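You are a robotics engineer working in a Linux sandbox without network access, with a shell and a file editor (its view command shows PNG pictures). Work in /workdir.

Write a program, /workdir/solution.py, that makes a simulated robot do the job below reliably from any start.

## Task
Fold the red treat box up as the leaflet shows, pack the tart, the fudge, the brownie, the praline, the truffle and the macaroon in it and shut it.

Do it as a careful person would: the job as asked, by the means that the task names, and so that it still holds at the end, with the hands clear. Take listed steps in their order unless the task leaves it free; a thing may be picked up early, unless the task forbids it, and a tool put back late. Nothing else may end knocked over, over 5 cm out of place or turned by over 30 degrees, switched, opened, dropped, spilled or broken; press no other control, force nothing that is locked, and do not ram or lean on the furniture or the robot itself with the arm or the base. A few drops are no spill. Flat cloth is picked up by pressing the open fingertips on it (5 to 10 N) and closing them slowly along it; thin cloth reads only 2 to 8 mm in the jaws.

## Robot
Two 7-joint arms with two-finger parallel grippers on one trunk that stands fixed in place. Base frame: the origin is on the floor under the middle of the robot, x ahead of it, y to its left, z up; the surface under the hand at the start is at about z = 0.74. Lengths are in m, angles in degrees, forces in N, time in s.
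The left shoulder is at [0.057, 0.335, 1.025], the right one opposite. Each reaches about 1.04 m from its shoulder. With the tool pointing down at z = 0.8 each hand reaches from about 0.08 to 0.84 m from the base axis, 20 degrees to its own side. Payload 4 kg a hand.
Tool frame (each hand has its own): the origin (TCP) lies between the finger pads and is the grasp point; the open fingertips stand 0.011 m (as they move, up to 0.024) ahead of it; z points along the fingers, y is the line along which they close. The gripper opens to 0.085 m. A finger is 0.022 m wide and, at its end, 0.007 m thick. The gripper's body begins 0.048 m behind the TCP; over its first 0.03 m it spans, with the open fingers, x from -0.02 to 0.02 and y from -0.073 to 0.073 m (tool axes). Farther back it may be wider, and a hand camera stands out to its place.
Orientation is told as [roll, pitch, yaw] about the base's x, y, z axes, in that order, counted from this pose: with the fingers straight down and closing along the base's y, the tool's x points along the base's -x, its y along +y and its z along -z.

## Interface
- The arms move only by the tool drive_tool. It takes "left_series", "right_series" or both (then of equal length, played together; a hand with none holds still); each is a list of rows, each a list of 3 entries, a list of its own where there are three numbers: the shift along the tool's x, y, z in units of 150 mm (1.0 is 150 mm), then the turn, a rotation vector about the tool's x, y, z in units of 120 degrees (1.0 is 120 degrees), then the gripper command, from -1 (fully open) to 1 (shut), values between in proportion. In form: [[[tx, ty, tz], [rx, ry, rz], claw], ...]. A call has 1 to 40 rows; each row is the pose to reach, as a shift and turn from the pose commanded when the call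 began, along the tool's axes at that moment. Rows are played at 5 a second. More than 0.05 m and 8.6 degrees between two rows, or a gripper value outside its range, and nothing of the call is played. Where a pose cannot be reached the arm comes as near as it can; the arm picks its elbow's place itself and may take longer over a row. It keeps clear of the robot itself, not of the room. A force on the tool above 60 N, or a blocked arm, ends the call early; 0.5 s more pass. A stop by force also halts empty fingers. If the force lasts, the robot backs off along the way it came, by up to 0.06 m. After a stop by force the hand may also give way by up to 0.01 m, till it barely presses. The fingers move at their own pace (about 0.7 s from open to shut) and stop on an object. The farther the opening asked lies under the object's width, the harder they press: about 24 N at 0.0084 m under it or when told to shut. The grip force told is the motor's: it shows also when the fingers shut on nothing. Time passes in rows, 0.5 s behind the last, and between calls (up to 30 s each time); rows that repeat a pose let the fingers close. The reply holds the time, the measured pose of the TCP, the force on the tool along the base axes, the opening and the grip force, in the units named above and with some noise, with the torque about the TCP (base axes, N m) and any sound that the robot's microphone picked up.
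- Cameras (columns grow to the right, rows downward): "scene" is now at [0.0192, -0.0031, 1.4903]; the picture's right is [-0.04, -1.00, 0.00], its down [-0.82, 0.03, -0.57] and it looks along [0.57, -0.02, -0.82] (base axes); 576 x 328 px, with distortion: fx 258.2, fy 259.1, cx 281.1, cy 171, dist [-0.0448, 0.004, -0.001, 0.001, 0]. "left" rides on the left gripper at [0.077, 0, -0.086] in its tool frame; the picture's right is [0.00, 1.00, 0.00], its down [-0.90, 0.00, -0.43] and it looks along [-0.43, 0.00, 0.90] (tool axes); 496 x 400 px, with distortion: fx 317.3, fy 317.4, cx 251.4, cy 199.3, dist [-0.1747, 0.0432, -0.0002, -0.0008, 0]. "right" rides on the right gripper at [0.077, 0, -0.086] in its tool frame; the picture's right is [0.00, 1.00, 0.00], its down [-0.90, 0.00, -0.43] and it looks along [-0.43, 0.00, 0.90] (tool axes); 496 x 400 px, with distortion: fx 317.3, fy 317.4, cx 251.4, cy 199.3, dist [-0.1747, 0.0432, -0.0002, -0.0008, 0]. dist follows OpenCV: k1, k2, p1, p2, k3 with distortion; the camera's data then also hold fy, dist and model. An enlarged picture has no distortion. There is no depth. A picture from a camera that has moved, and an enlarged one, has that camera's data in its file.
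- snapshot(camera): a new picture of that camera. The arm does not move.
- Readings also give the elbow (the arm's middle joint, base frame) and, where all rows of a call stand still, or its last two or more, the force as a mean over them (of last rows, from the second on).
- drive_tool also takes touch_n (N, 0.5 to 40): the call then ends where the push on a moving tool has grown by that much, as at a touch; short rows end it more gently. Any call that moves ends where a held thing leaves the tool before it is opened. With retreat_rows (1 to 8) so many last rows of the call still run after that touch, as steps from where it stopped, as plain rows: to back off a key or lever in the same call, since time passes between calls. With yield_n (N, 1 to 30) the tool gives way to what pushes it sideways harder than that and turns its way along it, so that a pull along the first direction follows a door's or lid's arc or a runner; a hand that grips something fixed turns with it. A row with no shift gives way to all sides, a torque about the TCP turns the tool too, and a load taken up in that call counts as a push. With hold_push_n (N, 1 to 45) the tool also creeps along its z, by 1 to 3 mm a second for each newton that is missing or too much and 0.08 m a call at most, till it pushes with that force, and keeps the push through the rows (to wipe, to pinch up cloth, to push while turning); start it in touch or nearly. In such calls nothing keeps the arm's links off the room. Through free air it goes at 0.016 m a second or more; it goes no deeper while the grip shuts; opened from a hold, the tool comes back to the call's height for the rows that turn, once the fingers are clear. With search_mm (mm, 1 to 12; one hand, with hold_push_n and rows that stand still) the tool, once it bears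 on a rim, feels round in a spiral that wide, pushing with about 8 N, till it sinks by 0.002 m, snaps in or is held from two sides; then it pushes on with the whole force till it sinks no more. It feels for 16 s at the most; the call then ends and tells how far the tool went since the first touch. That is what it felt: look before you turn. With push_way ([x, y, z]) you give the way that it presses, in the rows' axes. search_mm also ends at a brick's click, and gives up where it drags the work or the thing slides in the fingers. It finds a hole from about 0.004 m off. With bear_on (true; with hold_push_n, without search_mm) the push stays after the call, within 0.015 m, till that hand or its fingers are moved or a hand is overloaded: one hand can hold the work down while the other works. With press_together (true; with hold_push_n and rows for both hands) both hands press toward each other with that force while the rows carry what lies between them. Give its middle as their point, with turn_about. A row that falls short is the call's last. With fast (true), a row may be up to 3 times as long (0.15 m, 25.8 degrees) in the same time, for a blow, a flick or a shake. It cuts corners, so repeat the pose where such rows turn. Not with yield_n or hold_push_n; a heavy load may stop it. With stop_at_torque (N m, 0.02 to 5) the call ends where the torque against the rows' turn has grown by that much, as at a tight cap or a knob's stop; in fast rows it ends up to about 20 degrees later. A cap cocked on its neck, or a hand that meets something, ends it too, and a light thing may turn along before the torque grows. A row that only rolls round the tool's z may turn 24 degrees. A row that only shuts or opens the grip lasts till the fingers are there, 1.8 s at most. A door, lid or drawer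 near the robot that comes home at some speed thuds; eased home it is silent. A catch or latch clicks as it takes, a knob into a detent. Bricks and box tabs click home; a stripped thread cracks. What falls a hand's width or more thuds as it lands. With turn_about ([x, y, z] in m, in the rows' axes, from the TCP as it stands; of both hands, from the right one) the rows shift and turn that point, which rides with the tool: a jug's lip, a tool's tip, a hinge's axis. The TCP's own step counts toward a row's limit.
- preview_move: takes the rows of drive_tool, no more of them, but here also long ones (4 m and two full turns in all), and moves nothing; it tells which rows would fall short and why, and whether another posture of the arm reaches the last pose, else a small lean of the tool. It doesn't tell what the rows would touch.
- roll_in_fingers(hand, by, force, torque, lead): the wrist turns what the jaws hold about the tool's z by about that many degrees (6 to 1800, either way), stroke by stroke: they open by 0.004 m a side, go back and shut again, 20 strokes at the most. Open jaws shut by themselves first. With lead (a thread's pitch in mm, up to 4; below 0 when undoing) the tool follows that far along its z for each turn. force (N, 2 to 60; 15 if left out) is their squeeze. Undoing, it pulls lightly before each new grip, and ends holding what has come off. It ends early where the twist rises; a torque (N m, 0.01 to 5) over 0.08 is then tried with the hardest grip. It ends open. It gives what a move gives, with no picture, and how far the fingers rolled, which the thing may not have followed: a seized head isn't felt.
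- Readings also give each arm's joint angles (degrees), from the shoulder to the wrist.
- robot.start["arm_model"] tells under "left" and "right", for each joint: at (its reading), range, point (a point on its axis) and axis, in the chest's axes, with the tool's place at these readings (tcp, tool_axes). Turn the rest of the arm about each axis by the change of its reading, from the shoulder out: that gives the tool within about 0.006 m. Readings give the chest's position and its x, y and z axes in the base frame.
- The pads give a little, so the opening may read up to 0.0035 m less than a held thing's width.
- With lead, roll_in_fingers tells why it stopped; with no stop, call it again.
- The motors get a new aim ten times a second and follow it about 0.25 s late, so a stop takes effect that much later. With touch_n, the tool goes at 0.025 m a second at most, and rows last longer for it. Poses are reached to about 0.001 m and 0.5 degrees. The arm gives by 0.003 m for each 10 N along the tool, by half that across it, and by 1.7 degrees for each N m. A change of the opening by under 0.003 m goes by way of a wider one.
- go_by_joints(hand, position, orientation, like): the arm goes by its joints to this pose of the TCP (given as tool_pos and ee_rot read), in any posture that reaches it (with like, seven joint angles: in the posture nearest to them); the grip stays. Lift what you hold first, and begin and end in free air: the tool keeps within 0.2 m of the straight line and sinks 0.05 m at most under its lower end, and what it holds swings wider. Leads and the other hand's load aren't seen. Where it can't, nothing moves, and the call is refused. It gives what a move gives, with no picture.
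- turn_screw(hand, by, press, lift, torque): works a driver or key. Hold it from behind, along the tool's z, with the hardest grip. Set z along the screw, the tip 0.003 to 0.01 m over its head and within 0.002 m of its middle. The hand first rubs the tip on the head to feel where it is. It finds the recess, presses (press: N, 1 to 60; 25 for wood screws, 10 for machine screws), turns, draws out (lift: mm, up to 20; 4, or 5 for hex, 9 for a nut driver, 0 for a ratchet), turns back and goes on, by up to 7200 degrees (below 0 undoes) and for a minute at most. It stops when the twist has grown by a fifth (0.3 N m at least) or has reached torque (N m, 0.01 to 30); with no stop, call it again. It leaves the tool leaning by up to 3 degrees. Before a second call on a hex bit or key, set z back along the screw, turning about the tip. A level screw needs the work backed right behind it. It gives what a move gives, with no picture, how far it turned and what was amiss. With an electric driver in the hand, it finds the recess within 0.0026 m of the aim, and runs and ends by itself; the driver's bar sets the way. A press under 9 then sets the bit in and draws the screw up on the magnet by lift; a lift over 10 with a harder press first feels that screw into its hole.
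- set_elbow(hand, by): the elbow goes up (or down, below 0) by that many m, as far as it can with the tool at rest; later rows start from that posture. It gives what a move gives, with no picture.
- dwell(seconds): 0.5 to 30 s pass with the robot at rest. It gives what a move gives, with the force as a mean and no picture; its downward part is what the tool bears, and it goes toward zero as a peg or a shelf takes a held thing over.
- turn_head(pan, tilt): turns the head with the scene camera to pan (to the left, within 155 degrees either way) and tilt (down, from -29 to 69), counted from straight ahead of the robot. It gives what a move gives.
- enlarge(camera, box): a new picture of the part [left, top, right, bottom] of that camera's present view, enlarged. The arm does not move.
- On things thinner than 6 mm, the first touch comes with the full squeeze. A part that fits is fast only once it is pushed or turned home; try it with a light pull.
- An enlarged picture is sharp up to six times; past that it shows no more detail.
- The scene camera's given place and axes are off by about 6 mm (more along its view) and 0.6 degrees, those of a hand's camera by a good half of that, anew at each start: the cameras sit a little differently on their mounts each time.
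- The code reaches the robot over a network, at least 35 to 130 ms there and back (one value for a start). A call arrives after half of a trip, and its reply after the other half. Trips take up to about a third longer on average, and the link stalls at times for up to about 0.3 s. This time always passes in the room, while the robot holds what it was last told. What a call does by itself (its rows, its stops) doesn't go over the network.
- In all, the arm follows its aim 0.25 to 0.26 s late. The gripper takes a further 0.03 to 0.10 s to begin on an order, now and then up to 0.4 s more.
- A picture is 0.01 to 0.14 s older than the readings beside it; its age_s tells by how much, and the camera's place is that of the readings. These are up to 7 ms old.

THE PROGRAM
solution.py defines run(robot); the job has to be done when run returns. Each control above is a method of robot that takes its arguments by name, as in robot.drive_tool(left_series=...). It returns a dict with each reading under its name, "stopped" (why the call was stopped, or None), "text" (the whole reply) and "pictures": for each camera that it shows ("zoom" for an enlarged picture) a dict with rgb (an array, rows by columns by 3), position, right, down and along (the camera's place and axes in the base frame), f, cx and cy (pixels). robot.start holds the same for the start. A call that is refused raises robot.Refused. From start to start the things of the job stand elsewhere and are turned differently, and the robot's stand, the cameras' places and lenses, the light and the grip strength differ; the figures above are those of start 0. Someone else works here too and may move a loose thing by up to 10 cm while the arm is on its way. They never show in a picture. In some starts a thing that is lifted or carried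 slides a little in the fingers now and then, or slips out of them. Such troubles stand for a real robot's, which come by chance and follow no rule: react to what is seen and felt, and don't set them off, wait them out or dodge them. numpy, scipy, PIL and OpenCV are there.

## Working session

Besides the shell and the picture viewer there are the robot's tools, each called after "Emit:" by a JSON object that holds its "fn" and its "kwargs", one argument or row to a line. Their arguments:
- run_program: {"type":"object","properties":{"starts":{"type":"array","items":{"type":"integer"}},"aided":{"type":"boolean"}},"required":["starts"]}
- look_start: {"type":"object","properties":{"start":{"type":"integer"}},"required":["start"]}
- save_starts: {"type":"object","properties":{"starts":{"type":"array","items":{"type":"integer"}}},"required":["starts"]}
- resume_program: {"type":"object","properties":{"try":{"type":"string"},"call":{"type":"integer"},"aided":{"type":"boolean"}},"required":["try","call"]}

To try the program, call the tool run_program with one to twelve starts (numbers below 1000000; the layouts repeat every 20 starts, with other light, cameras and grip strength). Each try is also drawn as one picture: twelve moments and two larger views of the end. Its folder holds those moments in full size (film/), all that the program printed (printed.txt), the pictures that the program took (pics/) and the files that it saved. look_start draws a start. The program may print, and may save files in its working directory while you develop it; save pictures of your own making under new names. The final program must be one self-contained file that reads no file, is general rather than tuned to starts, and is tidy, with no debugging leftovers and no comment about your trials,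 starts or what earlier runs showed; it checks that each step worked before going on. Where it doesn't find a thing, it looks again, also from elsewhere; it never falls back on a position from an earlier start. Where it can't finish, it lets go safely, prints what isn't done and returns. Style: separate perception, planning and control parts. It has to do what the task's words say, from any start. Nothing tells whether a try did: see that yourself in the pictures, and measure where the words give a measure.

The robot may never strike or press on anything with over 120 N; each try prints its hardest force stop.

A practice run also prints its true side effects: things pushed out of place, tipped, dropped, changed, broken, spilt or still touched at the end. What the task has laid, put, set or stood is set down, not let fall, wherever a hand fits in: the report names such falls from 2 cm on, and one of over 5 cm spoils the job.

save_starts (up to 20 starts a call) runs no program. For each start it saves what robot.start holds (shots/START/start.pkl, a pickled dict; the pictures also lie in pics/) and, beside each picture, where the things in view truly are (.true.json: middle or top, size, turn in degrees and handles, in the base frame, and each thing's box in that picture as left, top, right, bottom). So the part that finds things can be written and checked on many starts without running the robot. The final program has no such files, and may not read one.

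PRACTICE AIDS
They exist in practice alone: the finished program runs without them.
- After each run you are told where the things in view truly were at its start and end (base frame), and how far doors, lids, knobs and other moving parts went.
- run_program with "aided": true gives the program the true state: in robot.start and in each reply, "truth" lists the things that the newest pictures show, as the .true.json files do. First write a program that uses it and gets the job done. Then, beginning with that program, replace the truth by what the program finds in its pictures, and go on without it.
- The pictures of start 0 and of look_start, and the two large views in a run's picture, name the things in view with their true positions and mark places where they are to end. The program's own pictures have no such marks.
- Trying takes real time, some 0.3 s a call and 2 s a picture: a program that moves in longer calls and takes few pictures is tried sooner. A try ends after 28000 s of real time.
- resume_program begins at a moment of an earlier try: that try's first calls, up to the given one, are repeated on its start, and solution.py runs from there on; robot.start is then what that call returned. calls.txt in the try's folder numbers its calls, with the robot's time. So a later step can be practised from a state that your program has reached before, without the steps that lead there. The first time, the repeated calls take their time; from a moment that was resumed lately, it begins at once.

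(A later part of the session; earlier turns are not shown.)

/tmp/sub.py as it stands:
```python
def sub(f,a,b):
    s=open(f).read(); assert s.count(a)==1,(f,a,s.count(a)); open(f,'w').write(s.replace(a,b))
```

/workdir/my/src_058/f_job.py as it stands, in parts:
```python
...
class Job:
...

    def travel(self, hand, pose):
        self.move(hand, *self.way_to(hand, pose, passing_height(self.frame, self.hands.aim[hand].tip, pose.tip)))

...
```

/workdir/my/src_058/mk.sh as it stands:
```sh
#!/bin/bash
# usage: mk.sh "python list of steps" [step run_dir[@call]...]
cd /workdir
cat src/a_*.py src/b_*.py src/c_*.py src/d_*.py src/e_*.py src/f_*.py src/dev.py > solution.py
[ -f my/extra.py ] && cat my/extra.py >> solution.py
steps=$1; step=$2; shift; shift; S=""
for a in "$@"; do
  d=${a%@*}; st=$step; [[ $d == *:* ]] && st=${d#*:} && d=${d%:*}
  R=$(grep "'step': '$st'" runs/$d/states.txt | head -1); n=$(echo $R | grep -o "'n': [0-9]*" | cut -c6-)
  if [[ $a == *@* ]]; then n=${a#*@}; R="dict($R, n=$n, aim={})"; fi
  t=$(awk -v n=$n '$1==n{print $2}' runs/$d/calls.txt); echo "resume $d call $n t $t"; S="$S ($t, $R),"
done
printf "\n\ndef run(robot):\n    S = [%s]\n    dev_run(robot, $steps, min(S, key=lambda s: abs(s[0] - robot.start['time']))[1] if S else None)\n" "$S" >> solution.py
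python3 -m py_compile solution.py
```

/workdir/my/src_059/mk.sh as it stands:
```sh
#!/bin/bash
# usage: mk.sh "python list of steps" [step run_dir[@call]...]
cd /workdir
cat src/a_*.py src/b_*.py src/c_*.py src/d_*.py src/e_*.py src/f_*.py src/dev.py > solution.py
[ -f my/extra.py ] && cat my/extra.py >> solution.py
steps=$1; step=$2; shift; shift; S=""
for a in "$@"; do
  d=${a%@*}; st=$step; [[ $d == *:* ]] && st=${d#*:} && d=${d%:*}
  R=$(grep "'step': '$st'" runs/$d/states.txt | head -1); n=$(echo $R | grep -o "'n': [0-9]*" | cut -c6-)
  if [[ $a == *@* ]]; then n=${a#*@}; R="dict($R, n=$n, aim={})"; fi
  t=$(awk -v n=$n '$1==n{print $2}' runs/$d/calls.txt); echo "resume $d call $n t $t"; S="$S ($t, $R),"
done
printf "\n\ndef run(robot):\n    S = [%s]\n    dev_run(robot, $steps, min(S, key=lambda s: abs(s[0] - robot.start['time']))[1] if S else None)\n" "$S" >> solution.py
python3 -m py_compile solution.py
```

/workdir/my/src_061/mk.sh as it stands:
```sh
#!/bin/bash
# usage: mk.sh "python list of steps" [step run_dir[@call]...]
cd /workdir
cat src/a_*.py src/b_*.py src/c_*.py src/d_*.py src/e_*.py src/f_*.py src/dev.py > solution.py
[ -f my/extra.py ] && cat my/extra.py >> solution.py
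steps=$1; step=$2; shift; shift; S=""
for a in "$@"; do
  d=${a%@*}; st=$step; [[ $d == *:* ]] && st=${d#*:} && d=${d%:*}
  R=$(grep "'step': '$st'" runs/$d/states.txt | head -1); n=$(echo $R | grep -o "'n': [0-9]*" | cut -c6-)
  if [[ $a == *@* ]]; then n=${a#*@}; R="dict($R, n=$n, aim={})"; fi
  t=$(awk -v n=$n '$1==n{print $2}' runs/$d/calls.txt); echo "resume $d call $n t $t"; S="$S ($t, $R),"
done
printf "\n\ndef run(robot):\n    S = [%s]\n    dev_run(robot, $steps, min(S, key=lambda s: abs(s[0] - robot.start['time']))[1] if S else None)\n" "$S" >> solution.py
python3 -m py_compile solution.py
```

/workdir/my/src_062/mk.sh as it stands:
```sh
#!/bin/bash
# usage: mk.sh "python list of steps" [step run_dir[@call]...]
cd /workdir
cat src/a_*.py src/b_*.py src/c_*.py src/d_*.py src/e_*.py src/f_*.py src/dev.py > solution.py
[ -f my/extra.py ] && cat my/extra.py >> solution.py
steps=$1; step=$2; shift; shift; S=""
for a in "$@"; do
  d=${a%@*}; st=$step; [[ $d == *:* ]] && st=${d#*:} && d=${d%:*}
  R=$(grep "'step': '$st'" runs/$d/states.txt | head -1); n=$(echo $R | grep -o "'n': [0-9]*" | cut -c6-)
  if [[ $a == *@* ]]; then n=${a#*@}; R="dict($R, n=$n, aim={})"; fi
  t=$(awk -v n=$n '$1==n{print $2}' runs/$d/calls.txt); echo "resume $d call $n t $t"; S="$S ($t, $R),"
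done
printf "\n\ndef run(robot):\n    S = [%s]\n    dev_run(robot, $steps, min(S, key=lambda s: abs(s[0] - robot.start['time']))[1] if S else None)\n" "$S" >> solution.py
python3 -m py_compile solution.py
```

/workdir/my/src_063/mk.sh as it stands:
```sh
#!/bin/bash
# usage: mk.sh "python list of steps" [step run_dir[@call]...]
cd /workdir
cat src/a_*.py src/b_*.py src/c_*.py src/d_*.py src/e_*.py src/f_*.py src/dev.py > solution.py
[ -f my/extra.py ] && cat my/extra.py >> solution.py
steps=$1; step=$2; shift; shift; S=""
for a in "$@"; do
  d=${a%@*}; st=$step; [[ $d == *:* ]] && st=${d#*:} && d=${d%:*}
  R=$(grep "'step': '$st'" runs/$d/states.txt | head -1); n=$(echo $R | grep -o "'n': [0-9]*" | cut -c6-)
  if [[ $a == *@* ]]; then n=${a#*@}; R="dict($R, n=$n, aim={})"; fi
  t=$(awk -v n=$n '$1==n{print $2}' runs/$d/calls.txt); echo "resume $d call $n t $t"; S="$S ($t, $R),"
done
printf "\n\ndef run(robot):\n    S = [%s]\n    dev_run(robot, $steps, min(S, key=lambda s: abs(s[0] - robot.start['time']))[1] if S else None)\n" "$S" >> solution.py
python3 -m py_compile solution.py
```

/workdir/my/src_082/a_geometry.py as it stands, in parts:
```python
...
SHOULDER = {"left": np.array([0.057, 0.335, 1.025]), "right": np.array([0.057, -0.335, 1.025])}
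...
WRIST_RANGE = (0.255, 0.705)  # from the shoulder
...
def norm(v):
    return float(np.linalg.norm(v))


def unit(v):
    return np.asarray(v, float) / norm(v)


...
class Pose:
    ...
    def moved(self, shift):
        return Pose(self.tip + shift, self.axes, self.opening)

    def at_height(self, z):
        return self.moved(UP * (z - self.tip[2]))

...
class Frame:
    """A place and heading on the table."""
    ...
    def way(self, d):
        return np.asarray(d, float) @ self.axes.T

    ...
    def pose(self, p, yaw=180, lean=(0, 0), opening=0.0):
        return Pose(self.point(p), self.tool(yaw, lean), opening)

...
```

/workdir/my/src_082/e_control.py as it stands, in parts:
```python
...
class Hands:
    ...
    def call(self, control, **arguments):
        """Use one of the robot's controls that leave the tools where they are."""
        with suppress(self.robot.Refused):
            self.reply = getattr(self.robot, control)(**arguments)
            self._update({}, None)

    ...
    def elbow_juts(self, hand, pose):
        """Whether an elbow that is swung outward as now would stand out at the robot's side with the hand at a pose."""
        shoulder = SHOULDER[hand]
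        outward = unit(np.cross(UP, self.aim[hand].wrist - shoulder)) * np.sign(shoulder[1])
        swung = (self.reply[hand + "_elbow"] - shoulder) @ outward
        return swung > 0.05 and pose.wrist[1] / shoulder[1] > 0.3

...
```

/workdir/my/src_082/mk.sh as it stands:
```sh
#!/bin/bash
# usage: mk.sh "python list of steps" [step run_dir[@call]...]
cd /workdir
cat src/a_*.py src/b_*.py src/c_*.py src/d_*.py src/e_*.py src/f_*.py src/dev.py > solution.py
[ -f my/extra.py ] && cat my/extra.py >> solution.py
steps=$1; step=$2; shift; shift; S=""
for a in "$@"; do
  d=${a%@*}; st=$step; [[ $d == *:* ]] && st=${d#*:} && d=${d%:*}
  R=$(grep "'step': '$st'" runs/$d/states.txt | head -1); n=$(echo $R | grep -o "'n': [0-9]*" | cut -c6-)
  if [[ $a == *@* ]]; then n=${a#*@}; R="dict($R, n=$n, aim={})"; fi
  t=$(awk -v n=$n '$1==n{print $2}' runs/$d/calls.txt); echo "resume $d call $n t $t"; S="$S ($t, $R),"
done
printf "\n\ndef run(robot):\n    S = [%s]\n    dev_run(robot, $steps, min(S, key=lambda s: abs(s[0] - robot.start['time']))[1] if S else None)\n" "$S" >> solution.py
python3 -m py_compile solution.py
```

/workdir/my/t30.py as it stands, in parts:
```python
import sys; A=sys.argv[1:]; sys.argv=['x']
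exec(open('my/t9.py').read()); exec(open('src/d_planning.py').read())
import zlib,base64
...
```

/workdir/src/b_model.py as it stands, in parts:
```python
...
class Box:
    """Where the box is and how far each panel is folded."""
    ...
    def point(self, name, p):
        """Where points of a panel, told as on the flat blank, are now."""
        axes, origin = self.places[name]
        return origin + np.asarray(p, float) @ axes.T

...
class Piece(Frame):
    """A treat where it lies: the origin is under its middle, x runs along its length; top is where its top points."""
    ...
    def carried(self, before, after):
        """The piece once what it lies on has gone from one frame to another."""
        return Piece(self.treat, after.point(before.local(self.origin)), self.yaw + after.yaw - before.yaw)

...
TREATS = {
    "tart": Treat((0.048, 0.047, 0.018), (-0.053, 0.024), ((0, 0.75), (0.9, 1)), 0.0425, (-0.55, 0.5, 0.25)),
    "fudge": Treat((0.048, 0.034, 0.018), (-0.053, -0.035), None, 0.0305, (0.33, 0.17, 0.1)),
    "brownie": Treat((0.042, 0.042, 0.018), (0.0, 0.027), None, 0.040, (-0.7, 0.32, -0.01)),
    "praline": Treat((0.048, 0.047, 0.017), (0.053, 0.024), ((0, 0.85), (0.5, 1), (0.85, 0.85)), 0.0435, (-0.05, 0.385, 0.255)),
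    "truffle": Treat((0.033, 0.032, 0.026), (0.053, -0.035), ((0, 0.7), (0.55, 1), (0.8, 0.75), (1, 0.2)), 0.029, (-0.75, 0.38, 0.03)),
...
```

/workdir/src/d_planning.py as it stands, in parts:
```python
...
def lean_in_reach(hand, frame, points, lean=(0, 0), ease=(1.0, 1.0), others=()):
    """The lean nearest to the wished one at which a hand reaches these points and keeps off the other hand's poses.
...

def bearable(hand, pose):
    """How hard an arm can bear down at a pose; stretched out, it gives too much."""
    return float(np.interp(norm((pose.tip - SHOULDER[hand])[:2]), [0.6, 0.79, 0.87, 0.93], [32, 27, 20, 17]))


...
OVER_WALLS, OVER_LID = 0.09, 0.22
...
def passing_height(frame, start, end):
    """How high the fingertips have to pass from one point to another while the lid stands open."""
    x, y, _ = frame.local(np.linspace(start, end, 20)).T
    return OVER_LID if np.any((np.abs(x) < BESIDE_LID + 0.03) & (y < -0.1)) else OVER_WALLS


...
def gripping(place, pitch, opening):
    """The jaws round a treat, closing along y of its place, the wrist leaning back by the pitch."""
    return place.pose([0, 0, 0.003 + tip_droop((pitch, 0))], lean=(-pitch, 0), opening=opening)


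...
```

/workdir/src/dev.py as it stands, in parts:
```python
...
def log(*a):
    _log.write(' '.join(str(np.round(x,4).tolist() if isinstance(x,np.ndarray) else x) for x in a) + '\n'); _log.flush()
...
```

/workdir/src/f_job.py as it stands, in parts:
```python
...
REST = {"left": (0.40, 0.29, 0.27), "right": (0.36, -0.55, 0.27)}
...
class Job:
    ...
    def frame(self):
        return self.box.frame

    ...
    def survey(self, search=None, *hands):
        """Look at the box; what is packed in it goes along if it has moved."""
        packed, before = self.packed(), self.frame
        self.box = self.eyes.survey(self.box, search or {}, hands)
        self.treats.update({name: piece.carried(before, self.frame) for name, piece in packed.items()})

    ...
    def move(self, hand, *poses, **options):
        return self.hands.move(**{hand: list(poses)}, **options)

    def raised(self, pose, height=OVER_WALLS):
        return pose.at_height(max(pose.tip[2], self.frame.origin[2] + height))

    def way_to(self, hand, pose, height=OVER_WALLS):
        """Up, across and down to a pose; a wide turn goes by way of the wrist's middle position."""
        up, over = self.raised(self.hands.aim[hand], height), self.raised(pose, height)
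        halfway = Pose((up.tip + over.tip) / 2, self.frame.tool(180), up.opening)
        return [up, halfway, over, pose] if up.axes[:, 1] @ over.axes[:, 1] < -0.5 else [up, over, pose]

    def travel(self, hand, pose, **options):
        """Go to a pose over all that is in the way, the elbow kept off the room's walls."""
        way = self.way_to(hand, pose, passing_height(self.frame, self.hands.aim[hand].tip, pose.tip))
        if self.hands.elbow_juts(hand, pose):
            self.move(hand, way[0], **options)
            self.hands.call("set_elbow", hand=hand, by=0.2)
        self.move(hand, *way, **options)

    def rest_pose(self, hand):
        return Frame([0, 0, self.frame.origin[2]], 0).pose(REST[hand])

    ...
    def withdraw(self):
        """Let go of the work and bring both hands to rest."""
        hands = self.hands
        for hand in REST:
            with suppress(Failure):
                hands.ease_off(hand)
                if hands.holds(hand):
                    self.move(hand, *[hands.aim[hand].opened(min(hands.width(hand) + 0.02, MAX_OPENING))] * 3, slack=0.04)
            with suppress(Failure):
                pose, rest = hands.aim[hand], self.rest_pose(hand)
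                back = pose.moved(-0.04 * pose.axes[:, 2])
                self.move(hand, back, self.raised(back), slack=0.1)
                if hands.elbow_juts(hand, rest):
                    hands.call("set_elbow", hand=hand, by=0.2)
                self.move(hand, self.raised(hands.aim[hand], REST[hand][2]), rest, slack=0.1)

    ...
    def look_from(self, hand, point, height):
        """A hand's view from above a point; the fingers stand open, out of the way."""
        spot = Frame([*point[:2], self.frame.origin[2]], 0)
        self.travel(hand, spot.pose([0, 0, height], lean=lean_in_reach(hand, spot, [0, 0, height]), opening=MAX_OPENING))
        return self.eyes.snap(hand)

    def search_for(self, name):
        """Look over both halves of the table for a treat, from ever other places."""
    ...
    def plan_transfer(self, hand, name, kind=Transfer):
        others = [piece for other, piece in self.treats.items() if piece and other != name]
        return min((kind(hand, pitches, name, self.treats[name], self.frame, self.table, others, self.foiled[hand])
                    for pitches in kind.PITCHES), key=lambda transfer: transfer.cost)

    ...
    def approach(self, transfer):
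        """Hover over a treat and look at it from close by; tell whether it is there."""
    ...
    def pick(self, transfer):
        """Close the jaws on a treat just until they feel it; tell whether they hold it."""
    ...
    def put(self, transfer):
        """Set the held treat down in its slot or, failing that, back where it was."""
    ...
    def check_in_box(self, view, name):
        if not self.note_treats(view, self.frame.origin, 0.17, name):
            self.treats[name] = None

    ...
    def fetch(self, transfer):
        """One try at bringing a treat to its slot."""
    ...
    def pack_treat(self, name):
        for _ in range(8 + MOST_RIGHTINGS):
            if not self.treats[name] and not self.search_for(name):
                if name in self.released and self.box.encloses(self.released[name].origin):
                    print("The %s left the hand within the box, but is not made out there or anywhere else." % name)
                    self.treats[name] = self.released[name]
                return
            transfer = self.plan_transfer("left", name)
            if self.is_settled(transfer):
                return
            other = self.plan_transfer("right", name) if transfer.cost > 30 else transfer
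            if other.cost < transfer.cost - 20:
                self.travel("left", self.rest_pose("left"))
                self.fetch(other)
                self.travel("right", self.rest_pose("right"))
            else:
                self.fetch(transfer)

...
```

Emit:
{"fn": "resume_program", "kwargs": {
  "try": "083_start148",
  "call": 343,
  "aided": true
}}

```text
start 148: the program ran to its end; ended at 582 s after 6 calls; force stops 0; side effects: none; picture: runs/087_start148/film.png
truly, at the start (base frame, m): red treat box middle [0.524, -0.184, 0.741], turned -174.0 degrees; tart middle [0.533, 0.26, 0.749], turned -105.0 degrees; red treat box inside top [0.525, -0.186, 0.743], turned -174.0 degrees; fudge middle [0.635, 0.168, 0.749], turned -112.0 degrees; brownie middle [0.495, 0.184, 0.749], turned -86.0 degrees; praline middle [0.745, 0.172, 0.748], turned -171.0 degrees; truffle middle [0.654, 0.067, 0.753], turned -13.0 degrees; macaroon middle [0.711, 0.276, 0.752], turned 21.0 degrees; red treat box front wall middle [0.511, -0.06, 0.741], turned to -0.0 degrees (shut 90.0, open 0.0); red treat box right side middle [0.406, -0.197, 0.741], turned to 0.0 degrees (shut 90.0, open 0.0); red treat box left side middle [0.643, -0.171, 0.741], turned to 0.0 degrees (shut 90.0, open 0.0); red treat box wall top middle [0.508, -0.03, 0.741], turned to -0.0 degrees (shut 90.0, open 0.0); red treat box back wall middle [0.538, -0.308, 0.741], turned to -0.0 degrees (shut 90.0, open 0.0); red treat box right front ear middle [0.393, -0.075, 0.741], turned to -0.0 degrees (shut 90.0, open 0.0); red treat box left front ear middle [0.629, -0.049, 0.741], turned to -0.0 degrees (shut 90.0, open 0.0); red treat box inner wall middle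 [0.504, 0.0, 0.741], turned to -0.0 degrees (shut 90.0, open 0.0)
truly, at the end (base frame, m): red treat box middle [0.514, -0.076, 0.741], turned -179.0 degrees; tart middle [0.463, -0.054, 0.752], turned -94.0 degrees; red treat box inside top [0.514, -0.078, 0.743], turned -179.0 degrees; fudge middle [0.569, 0.052, 0.749], turned -146.0 degrees; brownie middle [0.495, 0.184, 0.749], turned -86.0 degrees; praline middle [0.745, 0.172, 0.748], turned -171.0 degrees; truffle middle [0.654, 0.067, 0.753], turned -13.0 degrees; macaroon middle [0.711, 0.276, 0.752], turned 21.0 degrees; red treat box wall top middle [0.512, 0.017, 0.797], turned to 82.7 degrees (shut 90.0, open 0.0); red treat box left front ear middle [0.574, 0.019, 0.769], turned to 89.6 degrees (shut 90.0, open 0.0); red treat box front wall middle [0.511, 0.021, 0.769], turned to 89.5 degrees (shut 90.0, open 0.0); red treat box inner wall middle [0.512, 0.014, 0.77], turned to 96.5 degrees (shut 90.0, open 0.0); red treat box left side middle [0.606, -0.074, 0.769], turned to 89.6 degrees (shut 90.0, open 0.0); red treat box right side middle [0.422, -0.078, 0.769], turned to 89.8 degrees (shut 90.0, open 0.0); red treat box left back ear middle [0.579, -0.17, 0.769], turned to 85.3 degrees (shut 90.0, open 0.0); red treat box right back ear middle [0.454, -0.173, 0.769], turned to 85.5 degrees (shut 90.0, open 0.0)
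truly, parts that move: red treat box front wall turns from 90 (shut) to 0 (open) degrees: -0 at the start, -0 to 89.5 on the way, 89.5 at the end; red treat box right side turns from 90 (shut) to 0 (open) degrees: 0 at the start, 0 to 89.8 on the way, 89.8 at the end; red treat box left side turns from 90 (shut) to 0 (open) degrees: 0 at the start, 0 to 89.6 on the way, 89.6 at the end; red treat box wall top turns from 90 (shut) to 0 (open) degrees: -0 at the start, -0 to 82.7 on the way, 82.7 at the end; red treat box back wall turns from 90 (shut) to 0 (open) degrees: -0 at the start, -0 to 35.5 on the way, 35.2 at the end; red treat box right front ear turns from 90 (shut) to 0 (open) degrees: -0 at the start, -0 to -0 on the way, -0 at the end; red treat box left front ear turns from 90 (shut) to 0 (open) degrees: -0 at the start, -0 to 89.6 on the way, 89.6 at the end; red treat box inner wall turns from 90 (shut) to 0 (open) degrees: -0 at the start, -0 to 96.6 on the way, 96.5 at the end
```

```bash
cd /workdir; sed 's/| .*box(/| box(/' runs/087_start148/log.txt | cut -c1-700
```

```text
STEP right_back #344 t576 at 514,-76,740 1.0 J 32,6,29,103,-3,72,-2 28,67,-32,34,26,92,-21
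NOTE start pos 575,49,850 rot 0,-10,-156 J 28,67,-32,34,26,92,-21 E 405,-155,1192 L 399,289,1034 102,309,1443 []
  right_back #345 t578 L(-109,367,270)F(0,-1,-1) R(59,123,209)F(0,0,0)w47.9g0 | box(0,0,0)
NOTE up pos 574,50,970 rot -0,-10,-156 J 34,68,-30,7,26,115,-14 E 388,-119,1189 L 399,289,1034 102,309,1443 []
NOTE preview right hand would fall short: row 1 (row 1: joint 4, 6 at its end (1 is at the shoulder); short by 0.011 m and 0.0 degrees; another posture of the arm reaches the last pose)
  right_back #347 t581 L(-109,367,270)F(0,1,0) R(60,123,209)F(-1,-0,0)w47.9g0 | box(0,0,0)
NOTE elbow pos 575,49,970 rot -0,-10,-156 J 34,68,-30,7,26,115,-14 E 388,-119,1189 L 399,289,1034 102,309,1443 []
NOTE preview right hand would fall short: row 1 (row 1: joint 4, 6 at its end (1 is at the shoulder); short by 0.012 m and 0.0 degrees; another posture of the arm reaches the last pose)
  right_back #349 t582 L(-109,367,270)F(-1,0,-0) R(59,123,206)F(-0,0,1)w47.9g0 | box(0,0,0)
FAIL the right hand did not get where it was sent
NOTE moved pos 575,49,970 rot 0,-10,-156 J 34,68,-30,7,26,115,-14 E 388,-119,1189 L 399,289,1034 102,309,1443 []
STEP END #349 t582 at 514,-76,740 1.0 J 32,6,29,103,-3,72,-2 34,68,-30,7,26,115,-14
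DONE t582 at 514,-76,740 1.0
```

```bash
cd /workdir; python3 - <<'E'
import sys; sys.path.insert(0,'/tmp')
from sub import sub
sub('src/d_planning.py','''def bearable(hand, pose):''','''def within_reach(hand, pose):
    """A pose in free air, drawn in towards the shoulder as far as the arm's length asks."""
    out = pose.wrist - SHOULDER[hand]
    farthest = np.sqrt(max(WRIST_RANGE[1] ** 2 - out[2] ** 2, 0.0))
    return pose.moved(-unit(out * (1, 1, 0)) * max(0.0, norm(out[:2]) - farthest))


def bearable(hand, pose):''')
sub('src/f_job.py','''        way = self.way_to(hand, pose, passing_height(self.frame, self.hands.aim[hand].tip, pose.tip))
        if self.hands.elbow_juts(hand, pose):
            self.move(hand, way[0], **options)
            self.hands.call("set_elbow", hand=hand, by=0.2)
        self.move(hand, *way, **options)
''','''        now = self.hands.aim[hand]
        aloft = [within_reach(hand, step) for step in self.way_to(hand, pose, passing_height(self.frame, now.tip, pose.tip))[:-1]]
        up = [self.raised(now)] if now.tip[2] < self.frame.origin[2] + OVER_WALLS - 0.01 else []
        if self.hands.elbow_juts(hand, pose):
            self.move(hand, *up, aloft[0])
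            self.hands.call("set_elbow", hand=hand, by=0.2)
            up = []
        self.move(hand, *up, *aloft, self.raised(pose), pose)
''')
sub('src/f_job.py','''    def travel(self, hand, pose, **options):''','''    def travel(self, hand, pose):''')
sub('src/f_job.py','''self.move(hand, self.raised(hands.aim[hand], REST[hand][2]), rest, slack=0.1)''','''self.move(hand, within_reach(hand, self.raised(hands.aim[hand], REST[hand][2])), rest, slack=0.1)''')
sub('src/f_job.py','''if other.cost < transfer.cost - 20:''','''if other.cost < transfer.cost / 2 - 5:''')
E
grep -n "travel(" src/f_job.py
cat > my/extra.py <<'E'
def right_back(J):
    J.travel('right', J.rest_pose('right'))
    J.travel('right', gripping(Frame([0.575, 0.049, 0.74], 24), 10, 0.06).at_height(0.83))
    J.hands.move(right=[J.raised(J.hands.aim['right'], OVER_LID)], slack=0.1)
    J.withdraw()
def by_right(J):
    J.search_for('fudge')
    for _ in range(2):
        J.travel('left', J.rest_pose('left'))
        J.fetch(J.plan_transfer('right', 'fudge'))
        J.travel('right', J.rest_pose('right'))
def prep(J):
    J.fallen.add('fudge'); J.placed.add('tart')
    J.survey({"back wall": (10, 80), "lid": (-25, 30)})
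E
src/mk.sh "[right_back, prep, by_right]" pack 083_start148@343
```

```text
53:    def travel(self, hand, pose):
459:        self.travel(hand, spot.pose([0, 0, height], lean=lean_in_reach(hand, spot, [0, 0, height]), opening=MAX_OPENING))
468:                self.travel(hand, self.rest_pose(hand))
493:        self.travel(hand, gripping(transfer.grasp, transfer.pitch, MAX_OPENING).at_height(self.frame.origin[2] + OVER_WALLS))
568:            self.travel(hand, self.raised(gripping(transfer.grasp, transfer.pitch, hands.aim[hand].opening)))
636:                self.travel("left", self.rest_pose("left"))
638:                self.travel("right", self.rest_pose("right"))
677:        self.travel("left", left(0.125, 0.075, 30))
resume 083_start148 call 343 t 576.2
```

Emit:
{"fn": "resume_program", "kwargs": {
  "try": "083_start148",
  "call": 343,
  "aided": true
}}

```text
start 148: the program ran to its end; ended at 667 s after 46 calls; force stops 0; side effects: none; picture: runs/088_start148/film.png
truly, at the start (base frame, m): red treat box middle [0.524, -0.184, 0.741], turned -174.0 degrees; tart middle [0.533, 0.26, 0.749], turned -105.0 degrees; red treat box inside top [0.525, -0.186, 0.743], turned -174.0 degrees; fudge middle [0.635, 0.168, 0.749], turned -112.0 degrees; brownie middle [0.495, 0.184, 0.749], turned -86.0 degrees; praline middle [0.745, 0.172, 0.748], turned -171.0 degrees; truffle middle [0.654, 0.067, 0.753], turned -13.0 degrees; macaroon middle [0.711, 0.276, 0.752], turned 21.0 degrees; red treat box front wall middle [0.511, -0.06, 0.741], turned to -0.0 degrees (shut 90.0, open 0.0); red treat box right side middle [0.406, -0.197, 0.741], turned to 0.0 degrees (shut 90.0, open 0.0); red treat box left side middle [0.643, -0.171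, 0.741], turned to 0.0 degrees (shut 90.0, open 0.0); red treat box wall top middle [0.508, -0.03, 0.741], turned to -0.0 degrees (shut 90.0, open 0.0); red treat box back wall middle [0.538, -0.308, 0.741], turned to -0.0 degrees (shut 90.0, open 0.0); red treat box right front ear middle [0.393, -0.075, 0.741], turned to -0.0 degrees (shut 90.0, open 0.0); red treat box left front ear middle [0.629, -0.049, 0.741], turned to -0.0 degrees (shut 90.0, open 0.0); red treat box inner wall middle [0.504, 0.0, 0.741], turned to -0.0 degrees (shut 90.0, open 0.0)
truly, at the end (base frame, m): red treat box middle [0.514, -0.076, 0.741], turned -179.0 degrees; tart middle [0.463, -0.054, 0.752], turned -94.0 degrees; red treat box inside top [0.514, -0.078, 0.743], turned -179.0 degrees; fudge middle [0.465, -0.115, 0.752], turned -179.0 degrees; brownie middle [0.495, 0.184, 0.749], turned -86.0 degrees; praline middle [0.745, 0.172, 0.748], turned -171.0 degrees; truffle middle [0.654, 0.067, 0.753], turned -13.0 degrees; macaroon middle [0.711, 0.276, 0.752], turned 21.0 degrees; red treat box lid flap middle [0.521, -0.36, 0.898], turned to 77.7 degrees (shut 90.0, open 0.0); red treat box right lid wing middle [0.433, -0.286, 0.845], turned to 90.6 degrees (shut 90.0, open 0.0); red treat box lid middle [0.52, -0.293, 0.825], turned to -0.8 degrees (shut 90.0, open 0.0); red treat box wall top middle [0.512, 0.017, 0.797], turned to 82.7 degrees (shut 90.0, open 0.0); red treat box front wall middle [0.511, 0.021, 0.769], turned to 89.5 degrees (shut 90.0, open 0.0); red treat box inner wall middle [0.512, 0.014, 0.77], turned to 96.5 degrees (shut 90.0, open 0.0); red treat box left lid wing middle [0.606, -0.282, 0.845], turned to 89.6 degrees (shut 90.0, open 0.0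)
truly, parts that move: red treat box front wall turns from 90 (shut) to 0 (open) degrees: -0 at the start, -0 to 89.5 on the way, 89.5 at the end; red treat box right side turns from 90 (shut) to 0 (open) degrees: 0 at the start, 0 to 89.8 on the way, 89.8 at the end; red treat box left side turns from 90 (shut) to 0 (open) degrees: 0 at the start, 0 to 89.6 on the way, 89.6 at the end; red treat box wall top turns from 90 (shut) to 0 (open) degrees: -0 at the start, -0 to 82.7 on the way, 82.7 at the end; red treat box back wall turns from 90 (shut) to 0 (open) degrees: -0 at the start, -0 to 35.1 on the way, 35.1 at the end; red treat box right front ear turns from 90 (shut) to 0 (open) degrees: -0 at the start, -0 to -0 on the way, -0 at the end; red treat box left front ear turns from 90 (shut) to 0 (open) degrees: -0 at the start, -0 to 89.6 on the way, 89.6 at the end; red treat box inner wall turns from 90 (shut) to 0 (open) degrees: -0 at the start, -0 to 96.5 on the way, 96.5 at the end
```

```bash
cd /workdir; sed 's/| .*box(/| box(/' runs/088_start148/log.txt | cut -c1-200
```

```text
STEP right_back #344 t576 at 514,-76,740 1.0 J 32,6,29,103,-3,72,-2 28,67,-32,34,26,92,-21
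  travel #345 t578 L(-109,367,270)F(0,-1,-0) R(27,101,220)F(0,0,0)w47.9g0 | box(0,0,0) JR 27,56,-33,35,23,102,-22 E 374,-180,1267
  travel #346 t580 L(-109,367,270)F(0,1,0) R(27,101,220)F(-1,-0,0)w47.9g0 | box(0,0,0) JR 34,53,-4,35,1,101,-13 E 338,-144,1276
  travel #347 t584 L(-109,367,270)F(1,-0,1) R(-164,-470,271)F(0,0,-0) | box(0,0,0) JR -22,10,17,98,-3,73,39 E 124,-360,1438
  travel #348 t588 L(-109,367,270)F(0,-1,0) R(64,123,89)F(-0,1,1)w59.9g0 | box(0,0,0) JR 34,48,-5,72,8,51,-18 E 320,-158,1307
  right_back #349 t590 L(-109,367,270)F(0,-0,-1) R(64,121,220)F(-0,-1,0)w59.5g0 | box(0,0,0)
  withdraw #350 t591 L(-109,367,310)F(-1,-0,-0) R(64,121,220)F(0,-0,-0)w60.2g0 | box(0,0,0) JR 34,41,-6,60,7,70,-16 E 292,-181,1344
  withdraw #351 t592 L(-107,367,270)F(0,-0,-0) R(64,121,220)F(0,-0,-1)w60.2g0 | box(0,0,0) JR 34,41,-6,60,7,70,-16 E 292,-181,1344
  withdraw #352 t593 L(-107,367,271)F(-1,1,-0) R(57,120,261)F(-0,-1,1)w60.2g0 | box(0,0,0) JR 35,39,-6,56,7,76,-16 E 280,-184,1355
  withdraw #353 t598 L(-107,368,271)F(1,0,1) R(-162,-469,270)F(-1,-0,0) | box(0,0,0) JR -22,10,17,98,-3,73,40 E 125,-362,1438
STEP prep #353 t598 at 514,-76,740 1.0 J 32,6,28,103,-3,72,-2 -22,10,17,98,-3,73,40
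SV1 #354 moved(2,-1,0.4) err(-2,1,-0.4) bw=34? fbe=85? ffe=90 fs=90? fwg=89 flap=79 fw=91 iw=100/96 lid=1 nbe=86? nfe=90? ns=90? nwg=91 wt=84 ag 0.85/311 pics 1 cpu 0.9
STEP by_right #354 t598 at 516,-77,740 1.4 J 32,6,28,103,-3,72,-2 -22,10,17,98,-3,73,40
  travel #355 t600 L(-107,371,250)F(-1,-1,0)w85.0g0 R(-168,-467,270)F(-0,1,0) | box(-2,1,-0) JR -22,10,17,98,-3,73,40 E 127,-364,1437
TR2 #358 scene fudge=True err fudg^(2,-4,-1) brow(2,-2,2) pral(-1,-4) truf(-1,-3) maca(-3,-6) true(56,128,9) tilt 0 cpu 0.4
  travel #359 t603 L(-107,370,270)F(-1,-1,-0) R(-168,-467,270)F(0,-0,-1) | box(-2,1,-0) JR -22,10,17,98,-3,73,40 E 124,-362,1442
  travel #360 t608 L(-107,370,270)F(-1,0,-0) R(59,123,90)F(-0,-0,-0)w84.8g0 | box(-2,1,-0) JR 34,55,-5,56,4,69,-6 E 348,-139,1268
SV3 #361 moved(-0,-1,0.0) err(-2,2,-0.4) bw=34? fbe=86 ffe=90 fs=90 fwg=89? flap=79? fw=89 iw=100/96 lid=1? nbe=88/86 nfe=90? ns=90 nwg=90? wt=84 ag 0.83/231 pics 1 cpu 0.4
TR4 #362 right fudge=True err fudg(2,-4,-28) truf(0,-1) true(56,129,9) tilt 0 cpu 0.1
NOTE pick fudge right cost 15 span 59 pitch 0>0 top (0,0,100) yaw -90 gap 13 at (571,48) slot (59,170,-91)
  pick #363 t615 L(-107,371,270)F(1,0,1) R(57,125,72)F(-0,0,-0)w72.9g0 | box(-2,2,-0)
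  touch #364 t618 L(-107,371,270)F(-0,1,-0) R(59,124,3)F(0,1,-0)w72.9g0 | box(-2,2,-0)
  pick #365 t619 L(-107,371,270)F(-0,1,1) R(58,125,3)F(-1,-0,0)w66.7g0 | box(-2,2,-0)
  pick #366 t621 L(-107,371,270)F(-1,-0,-0) R(58,124,3)F(-0,-0,1)w65.0g0 | box(-2,2,-0)
  pick #367 t622 L(-107,371,270)F(0,0,-1) R(58,125,3)F(-0,1,-0)w63.8g0 | box(-2,2,-0)
  pick #368 t624 L(-107,371,270)F(-1,0,-0) R(58,124,3)F(-1,-0,0)w61.6g0 | box(-2,2,-0)
  pick #369 t625 L(-107,371,270)F(0,-1,-0) R(58,125,4)F(-0,0,-0)w58.9g0 | box(-2,2,-0)
  pick #370 t627 L(-107,371,270)F(1,0,-1) R(58,125,3)F(0,1,1)w58.9g8 | box(-2,2,-0)
  draw_free #371 t628 L(-107,371,270)F(1,-0,0) R(60,169,5)F(-0,-1,-1)w58.9g8 | box(-2,2,-0)
  draw_free #372 t629 L(-107,371,270)F(-0,1,-1) R(60,170,6)F(1,1,-1)w73.2g0 | box(-2,2,-0)
  travel #373 t634 L(-107,371,270)F(1,0,-0) R(-169,-467,272)F(-0,0,0) | box(-2,2,-0) JR -51,11,-18,97,4,73,32 E 101,-392,1437
  travel #374 t636 L(-107,371,270)F(-1,0,0) R(-169,-467,272)F(1,-0,0) | box(-2,2,-0) JR -51,11,-18,97,4,73,32 E 101,-392,1437
  travel #375 t641 L(-108,371,270)F(1,-1,1) R(60,168,88)F(0,-1,-1)w84.8g0 | box(-2,2,-0) JR 31,62,-25,46,23,76,-44 E 380,-142,1222
SV5 #376 moved(0,0,-0.0) err(-2,2,-0.4) bw=34? fbe=86 ffe=90 fs=90 fwg=90? flap=79? fw=90 iw=100/96 lid=2? nbe=87 nfe=90? ns=90 nwg=90? wt=84 ag 0.84/221 pics 1 cpu 0.4
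TR6 #377 right fudge=True err fudg(2,-1,2) truf(0,-1) true(59,173,9) tilt 0 cpu 0.1
NOTE pick fudge right cost 1 span 34 pitch 0>0 top (0,0,100) yaw 36 gap 21 at (573,95) slot (-53,-35,0)
  pick #378 t644 L(-108,371,270)F(0,0,1) R(62,172,72)F(0,-0,0)w47.8g0 | box(-2,2,-0)
  touch #379 t647 L(-108,371,270)F(0,1,1) R(61,172,2)F(0,0,-0)w47.8g0 | box(-2,2,-0)
  pick #380 t649 L(-108,371,270)F(1,-0,0) R(61,172,4)F(-0,0,-0)w33.8g16 | box(-2,2,-0)
  carry #381 t652 L(-108,371,270)F(-1,-1,-0) R(-54,-35,77)F(-0,-1,0)w33.8g17 | box(-2,2,-0)
SV7 #382 moved(0,1,0.0) err(-2,2,-0.4) bw=35 fbe=86 ffe=90? fs=90 fwg=89? flap=80? fw=90 iw=100/96 nbe=86 nfe=90? ns=90 nwg=91? wt=84 ag 0.83/256 pics 1 cpu 0.5
  touch #383 t656 L(-108,370,270)F(-1,1,1) R(-52,-36,5)F(0,-1,0)w33.8g16 | box(-2,2,-0) stopped in row 2 (right hand): the force on the tool changed by as much as was asked; the commanded pose now lie
  put #384 t658 L(-108,370,270)F(-0,-1,-0) R(-52,-36,4)F(-0,0,-1)w39.8g0 | box(-2,2,-0)
  travel #385 t660 L(-108,371,270)F(-0,-1,0) R(-0,-0,135)F(-1,-0,-1)w85.3g0 | box(-2,2,-0) JR 14,40,-26,84,18,60,-43 E 320,-272,1349
TR8 #386 right fudge=True err fudg(-2,-1,2) true(-52,-36,12) tilt 0 cpu 0.1
  travel #387 t662 L(-108,370,270)F(1,0,-0) R(-1,1,220)F(0,-0,0)w85.3g0 | box(-2,2,-0) JR 13,35,-28,76,16,73,-42 E 297,-282,1372
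  travel #388 t663 L(-108,370,270)F(0,-1,0) R(-1,0,219)F(0,-0,0)w85.3g0 | box(-2,2,-0) JR 18,33,-18,76,10,72,-37 E 280,-262,1374
  travel #389 t667 L(-108,370,270)F(-0,-0,0) R(-168,-469,269)F(1,1,0) | box(-2,2,-0) JR -36,10,0,98,-0,72,37 E 116,-378,1443
STEP END #389 t667 at 516,-78,740 1.4 J 31,6,28,103,-3,72,-3 -36,10,0,98,-0,72,37
DONE t667 at 516,-78,740 1.4
```

```bash
cd /workdir; cat > my/extra.py <<'E'
def drill(J):
    H = J.hands
    rng = np.random.default_rng(int(abs(H.robot.start['pictures']['scene']['position'][0]) * 1e6))
    pairs = [('brownie', 'fudge'), ('brownie', 'fudge'), ('brownie', 'truffle'), ('tart', 'brownie'), ('praline', 'macaroon'), ('fudge', 'truffle'), ('brownie', 'tart'), ('macaroon', 'brownie')]
    pair = pairs[rng.integers(len(pairs))]
    log('NOTE pair', pair)
    for n in TREATS:
        if n not in pair: J.pack_treat(n)
    for n in pair:
        if not J.treats[n]: J.search_for(n)
    def shove(y0, y1):
        f = J.frame
        lean = lean_in_reach('left', f, [0, y0, 0.04], (0, 0), (1.0, 0.05))
        a, b = (f.pose([0, y, 0.036], 180, lean) for y in (y0, y1))
        J.travel('left', a); J.move('left', b, step=0.01); J.move('left', a.moved((b.tip - a.tip) * 0.7)); J.move('left', J.raised(H.aim['left'], 0.14))
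        packed, before = J.packed(), J.frame
        J.box = Box(Frame(f.point([0, np.sign(y1 - y0) * 0.033, 0]), f.yaw), J.box.angles)
        J.treats.update({n: p.carried(before, J.frame) for n, p in packed.items()})
        J.survey()
    shove(0.120, 0.1055 - 0.033)
    def spot(n, sx): return J.frame.point([sx * 0.052, 0.0985 + (0.031 + TREATS[n].width / 2 if TREATS[n].is_round else 0.06), 0])
    order, sx = max(((o, s) for o in (pair, pair[::-1]) for s in (-1, 1)), key=lambda c: norm(spot(c[0][0], c[1]) - J.treats[c[0][1]].origin))
    for n, s in zip(order, (sx, -sx)):
        tr = J.plan_transfer('left', n)
        J.approach(tr); tr = J.plan_transfer('left', n)
        yaw = J.frame.yaw + (90 * np.sign(tr.grasp.yaw + 0.1) if TREATS[n].is_round else rng.uniform(20, 70) * np.sign(tr.grasp.yaw + 0.1))
        tr.slot = Piece(TREATS[n], spot(n, s), yaw)
        if J.pick(tr): J.put(tr)
        log('NOTE laid', n, 'yaw', round(yaw - J.frame.yaw))
    shove(0.066, 0.0805 + 0.033)
    for n in pair:
        J.released[n] = J.treats[n]; J.treats[n] = None; J.fallen.add(n); J.placed.discard(n)
    J.check_in_box(J.look_from('left', J.frame.origin, 0.135), pair[0])
    log('NOTE drill set')
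E
src/mk.sh "['find_blank','slide_blank','fold_sides','fold_ears','fold_front','fold_wings','raise_back',drill,'pack','shut_lid']"
```

```text
(no output)
```

Emit:
{"fn": "run_program", "kwargs": {
  "starts": [73,74,75,76,77,78,79,80,81,82,83,84],
  "aided": true
}}

```text
start 73: the program ran to its end; ended at 655 s after 390 calls; force stops 0; side effects: none; picture: runs/089_start73/film.png
truly, at the start (base frame, m): red treat box middle [0.416, -0.112, 0.741], turned -163.0 degrees; tart middle [0.362, 0.128, 0.749], turned -61.0 degrees; red treat box inside top [0.416, -0.113, 0.743], turned -163.0 degrees; fudge middle [0.394, 0.351, 0.749], turned 64.0 degrees; brownie middle [0.332, 0.207, 0.749], turned 86.0 degrees; praline middle [0.455, 0.156, 0.748], turned 147.0 degrees; truffle middle [0.527, 0.245, 0.753], turned 43.0 degrees; macaroon middle [0.541, 0.163, 0.752], turned 62.0 degrees; red treat box front wall middle [0.379, 0.007, 0.741], turned to -0.0 degrees (shut 90.0, open 0.0); red treat box wall top middle [0.37, 0.037, 0.741], turned to -0.0 degrees (shut 90.0, open 0.0); red treat box inner wall middle [0.361, 0.066, 0.741], turned to -0.0 degrees (shut 90.0, open 0.0); red treat box right front ear middle [0.266, -0.029, 0.741], turned to -0.0 degrees (shut 90.0, open 0.0); red treat box left front ear middle [0.494, 0.04, 0.741], turned to -0.0 degrees (shut 90.0, open 0.0); red treat box right side middle [0.302, -0.147, 0.741], turned to 0.0 degrees (shut 90.0, open 0.0); red treat box left side middle [0.53, -0.077, 0.741], turned to 0.0 degrees (shut 90.0, open 0.0); red treat box back wall middle [0.452, -0.231, 0.741], turned to -0.0 degrees (shut 90.0, open 0.0)
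truly, at the end (base frame, m): red treat box middle [0.456, -0.122, 0.741], turned -178.0 degrees; tart middle [0.404, -0.102, 0.752], turned -60.0 degrees; red treat box inside top [0.456, -0.124, 0.743], turned -178.0 degrees; fudge middle [0.406, -0.16, 0.752], turned 1.0 degrees; brownie middle [0.458, -0.096, 0.752], turned 92.0 degrees; praline middle [0.508, -0.096, 0.751], turned 148.0 degrees; truffle middle [0.511, -0.156, 0.756], turned 132.0 degrees; macaroon middle [0.454, -0.157, 0.755], turned 64.0 degrees; red treat box wall top middle [0.453, -0.029, 0.797], turned to 81.3 degrees (shut 90.0, open 0.0); red treat box front wall middle [0.453, -0.025, 0.769], turned to 89.6 degrees (shut 90.0, open 0.0); red treat box right front ear middle [0.391, -0.03, 0.769], turned to 89.6 degrees (shut 90.0, open 0.0); red treat box inner wall middle [0.453, -0.032, 0.77], turned to 97.9 degrees (shut 90.0, open 0.0); red treat box lid flap middle [0.453, -0.037, 0.776], turned to 88.1 degrees (shut 90.0, open 0.0); red treat box right back ear middle [0.396, -0.217, 0.769], turned to 89.5 degrees (shut 90.0, open 0.0); red treat box left front ear middle [0.515, -0.027, 0.769], turned to 89.6 degrees (shut 90.0, open 0.0); red treat box back wall middle [0.458, -0.22, 0.769], turned to 87.6 degrees (shut 90.0, open 0.0)
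truly, parts that move: red treat box front wall turns from 90 (shut) to 0 (open) degrees: -0 at the start, -0 to 90.5 on the way, 89.6 at the end; red treat box wall top turns from 90 (shut) to 0 (open) degrees: -0 at the start, -0.3 to 97.5 on the way, 81.3 at the end; red treat box inner wall turns from 90 (shut) to 0 (open) degrees: -0 at the start, -0 to 109.7 on the way, 97.9 at the end; red treat box right front ear turns from 90 (shut) to 0 (open) degrees: -0 at the start, -70.4 to 159.8 on the way, 89.6 at the end; red treat box left front ear turns from 90 (shut) to 0 (open) degrees: -0 at the start, -68.4 to 162.5 on the way, 89.6 at the end; red treat box right side turns from 90 (shut) to 0 (open) degrees: 0 at the start, 0 to 158.9 on the way, 89.5 at the end; red treat box left side turns from 90 (shut) to 0 (open) degrees: 0 at the start, 0 to 158.6 on the way, 89.5 at the end; red treat box back wall turns from 90 (shut) to 0 (open) degrees: -0 at the start, -0.2 to 90.5 on the way, 87.6 at the end

start 74: the program ran to its end; ended at 664 s after 389 calls; force stops 0; side effects: none; picture: runs/089_start74/film.png
truly, at the start (base frame, m): red treat box middle [0.404, -0.222, 0.741], turned -171.0 degrees; tart middle [0.553, 0.09, 0.749], turned 165.0 degrees; red treat box inside top [0.404, -0.224, 0.743], turned -171.0 degrees; fudge middle [0.326, 0.269, 0.749], turned 20.0 degrees; brownie middle [0.441, 0.135, 0.749], turned -101.0 degrees; praline middle [0.315, 0.196, 0.748], turned 144.0 degrees; truffle middle [0.564, 0.168, 0.753], turned 66.0 degrees; macaroon middle [0.35, 0.069, 0.752], turned 36.0 degrees; red treat box left front ear middle [0.502, -0.083, 0.741], turned to -0.0 degrees (shut 90.0, open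 0.0); red treat box left side middle [0.521, -0.204, 0.741], turned to 0.0 degrees (shut 90.0, open 0.0); red treat box front wall middle [0.385, -0.099, 0.741], turned to -0.0 degrees (shut 90.0, open 0.0); red treat box wall top middle [0.38, -0.069, 0.741], turned to -0.0 degrees (shut 90.0, open 0.0); red treat box inner wall middle [0.375, -0.039, 0.741], turned to -0.0 degrees (shut 90.0, open 0.0); red treat box left back ear middle [0.54, -0.325, 0.741], turned to 0.0 degrees (shut 90.0, open 0.0); box leaflet middle [0.806, -0.233, 0.873], turned -81.0 degrees; red treat box back wall middle [0.423, -0.345, 0.741], turned to -0.0 degrees (shut 90.0, open 0.0)
truly, at the end (base frame, m): red treat box middle [0.441, -0.132, 0.741], turned -178.0 degrees; tart middle [0.386, -0.113, 0.752], turned 166.0 degrees; red treat box inside top [0.441, -0.134, 0.743], turned -178.0 degrees; fudge middle [0.396, -0.171, 0.752], turned 3.0 degrees; brownie middle [0.441, -0.106, 0.752], turned -88.0 degrees; praline middle [0.496, -0.107, 0.751], turned -175.0 degrees; truffle middle [0.501, -0.167, 0.756], turned -107.0 degrees; macaroon middle [0.441, -0.167, 0.755], turned 33.0 degrees; red treat box wall top middle [0.437, -0.039, 0.797], turned to 79.0 degrees (shut 90.0, open 0.0); red treat box right back ear middle [0.382, -0.228, 0.769], turned to 89.5 degrees (shut 90.0, open 0.0); red treat box front wall middle [0.437, -0.036, 0.769], turned to 89.6 degrees (shut 90.0, open 0.0); red treat box right front ear middle [0.374, -0.042, 0.769], turned to 89.6 degrees (shut 90.0, open 0.0); red treat box lid flap middle [0.437, -0.047, 0.777], turned to 88.4 degrees (shut 90.0, open 0.0); red treat box inner wall middle [0.437, -0.043, 0.771], turned to 100.1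 degrees (shut 90.0, open 0.0); red treat box back wall middle [0.444, -0.23, 0.769], turned to 87.6 degrees (shut 90.0, open 0.0); red treat box left front ear middle [0.499, -0.037, 0.769], turned to 89.6 degrees (shut 90.0, open 0.0)
truly, parts that move: red treat box left front ear turns from 90 (shut) to 0 (open) degrees: -0 at the start, -69.9 to 159.9 on the way, 89.6 at the end; red treat box left side turns from 90 (shut) to 0 (open) degrees: 0 at the start, 0 to 158.2 on the way, 89.5 at the end; red treat box front wall turns from 90 (shut) to 0 (open) degrees: -0 at the start, -0 to 90.5 on the way, 89.6 at the end; red treat box wall top turns from 90 (shut) to 0 (open) degrees: -0 at the start, -0.2 to 80.6 on the way, 79 at the end; red treat box inner wall turns from 90 (shut) to 0 (open) degrees: -0 at the start, -0 to 112.4 on the way, 100.1 at the end; red treat box left back ear turns from 90 (shut) to 0 (open) degrees: 0 at the start, -69.9 to 161.4 on the way, 89.5 at the end; red treat box back wall turns from 90 (shut) to 0 (open) degrees: -0 at the start, -0.1 to 90.5 on the way, 87.6 at the end; red treat box right lid wing turns from 90 (shut) to 0 (open) degrees: 0 at the start, 0 to 154.2 on the way, 89.5 at the end

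start 75: the program ran to its end; ended at 725 s after 427 calls; force stops 0; side effects: none; picture: runs/089_start75/film.png
truly, at the start (base frame, m): red treat box middle [0.467, -0.317, 0.741], turned 177.0 degrees; tart middle [0.311, 0.116, 0.749], turned 49.0 degrees; red treat box inside top [0.467, -0.319, 0.743], turned 177.0 degrees; fudge middle [0.425, -0.021, 0.749], turned -168.0 degrees; brownie middle [0.334, 0.256, 0.749], turned 165.0 degrees; praline middle [0.446, 0.192, 0.748], turned 165.0 degrees; truffle middle [0.655, 0.101, 0.753], turned 14.0 degrees; macaroon middle [0.64, 0.003, 0.752], turned -23.0 degrees; red treat box front wall middle [0.473, -0.193, 0.741], turned to -0.0 degrees (shut 90.0, open 0.0); red treat box wall top middle [0.475, -0.162, 0.741], turned to -0.0 degrees (shut 90.0, open 0.0); red treat box inner wall middle [0.476, -0.132, 0.741], turned to -0.0 degrees (shut 90.0, open 0.0); red treat box left front ear middle [0.592, -0.201, 0.741], turned to -0.0 degrees (shut 90.0, open 0.0); red treat box left side middle [0.587, -0.323, 0.741], turned to 0.0 degrees (shut 90.0, open 0.0); box leaflet middle [0.714, -0.35, 0.873], turned -95.0 degrees; red treat box right front ear middle [0.354, -0.189, 0.741], turned to -0.0 degrees (shut 90.0, open 0.0); red treat box right side middle [0.348, -0.312, 0.741], turned to 0.0 degrees (shut 90.0, open 0.0)
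truly, at the end (base frame, m): red treat box middle [0.384, -0.2, 0.741], turned 179.0 degrees; tart middle [0.331, -0.178, 0.752], turned 50.0 degrees; red treat box inside top [0.384, -0.202, 0.743], turned 179.0 degrees; fudge middle [0.334, -0.237, 0.752], turned 180.0 degrees; brownie middle [0.385, -0.173, 0.752], turned 90.0 degrees; praline middle [0.439, -0.178, 0.751], turned 165.0 degrees; truffle middle [0.439, -0.237, 0.756], turned 13.0 degrees; macaroon middle [0.383, -0.236, 0.755], turned -24.0 degrees; red treat box back wall middle [0.383, -0.298, 0.769], turned to 87.6 degrees (shut 90.0, open 0.0); red treat box right back ear middle [0.321, -0.293, 0.769], turned to 89.5 degrees (shut 90.0, open 0.0); red treat box left back ear middle [0.445, -0.295, 0.769], turned to 89.5 degrees (shut 90.0, open 0.0); red treat box lid middle [0.384, -0.208, 0.798], turned to 91.4 degrees (shut 90.0, open 0.0); red treat box right lid wing middle [0.297, -0.203, 0.776], turned to 90.3 degrees (shut 90.0, open 0.0); red treat box right side middle [0.292, -0.199, 0.769], turned to 89.5 degrees (shut 90.0, open 0.0); red treat box left lid wing middle [0.471, -0.205, 0.776], turned to 90.2 degrees (shut 90.0, open 0.0)
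truly, parts that move: red treat box front wall turns from 90 (shut) to 0 (open) degrees: -0 at the start, -0 to 90.5 on the way, 89.5 at the end; red treat box wall top turns from 90 (shut) to 0 (open) degrees: -0 at the start, -0.2 to 97.2 on the way, 81.6 at the end; red treat box inner wall turns from 90 (shut) to 0 (open) degrees: -0 at the start, -0 to 109.3 on the way, 97.6 at the end; red treat box left front ear turns from 90 (shut) to 0 (open) degrees: -0 at the start, -69.6 to 159.6 on the way, 89.6 at the end; red treat box left side turns from 90 (shut) to 0 (open) degrees: 0 at the start, 0 to 158.5 on the way, 89.5 at the end; red treat box right front ear turns from 90 (shut) to 0 (open) degrees: -0 at the start, -66.5 to 159 on the way, 89.8 at the end; red treat box right side turns from 90 (shut) to 0 (open) degrees: 0 at the start, 0 to 157.8 on the way, 89.5 at the end; red treat box right lid wing turns from 90 (shut) to 0 (open) degrees: 0 at the start, 0 to 154 on the way, 90.3 at the end

start 76: the program ran to its end; ended at 679 s after 414 calls; force stops 0; side effects: none; picture: runs/089_start76/film.png
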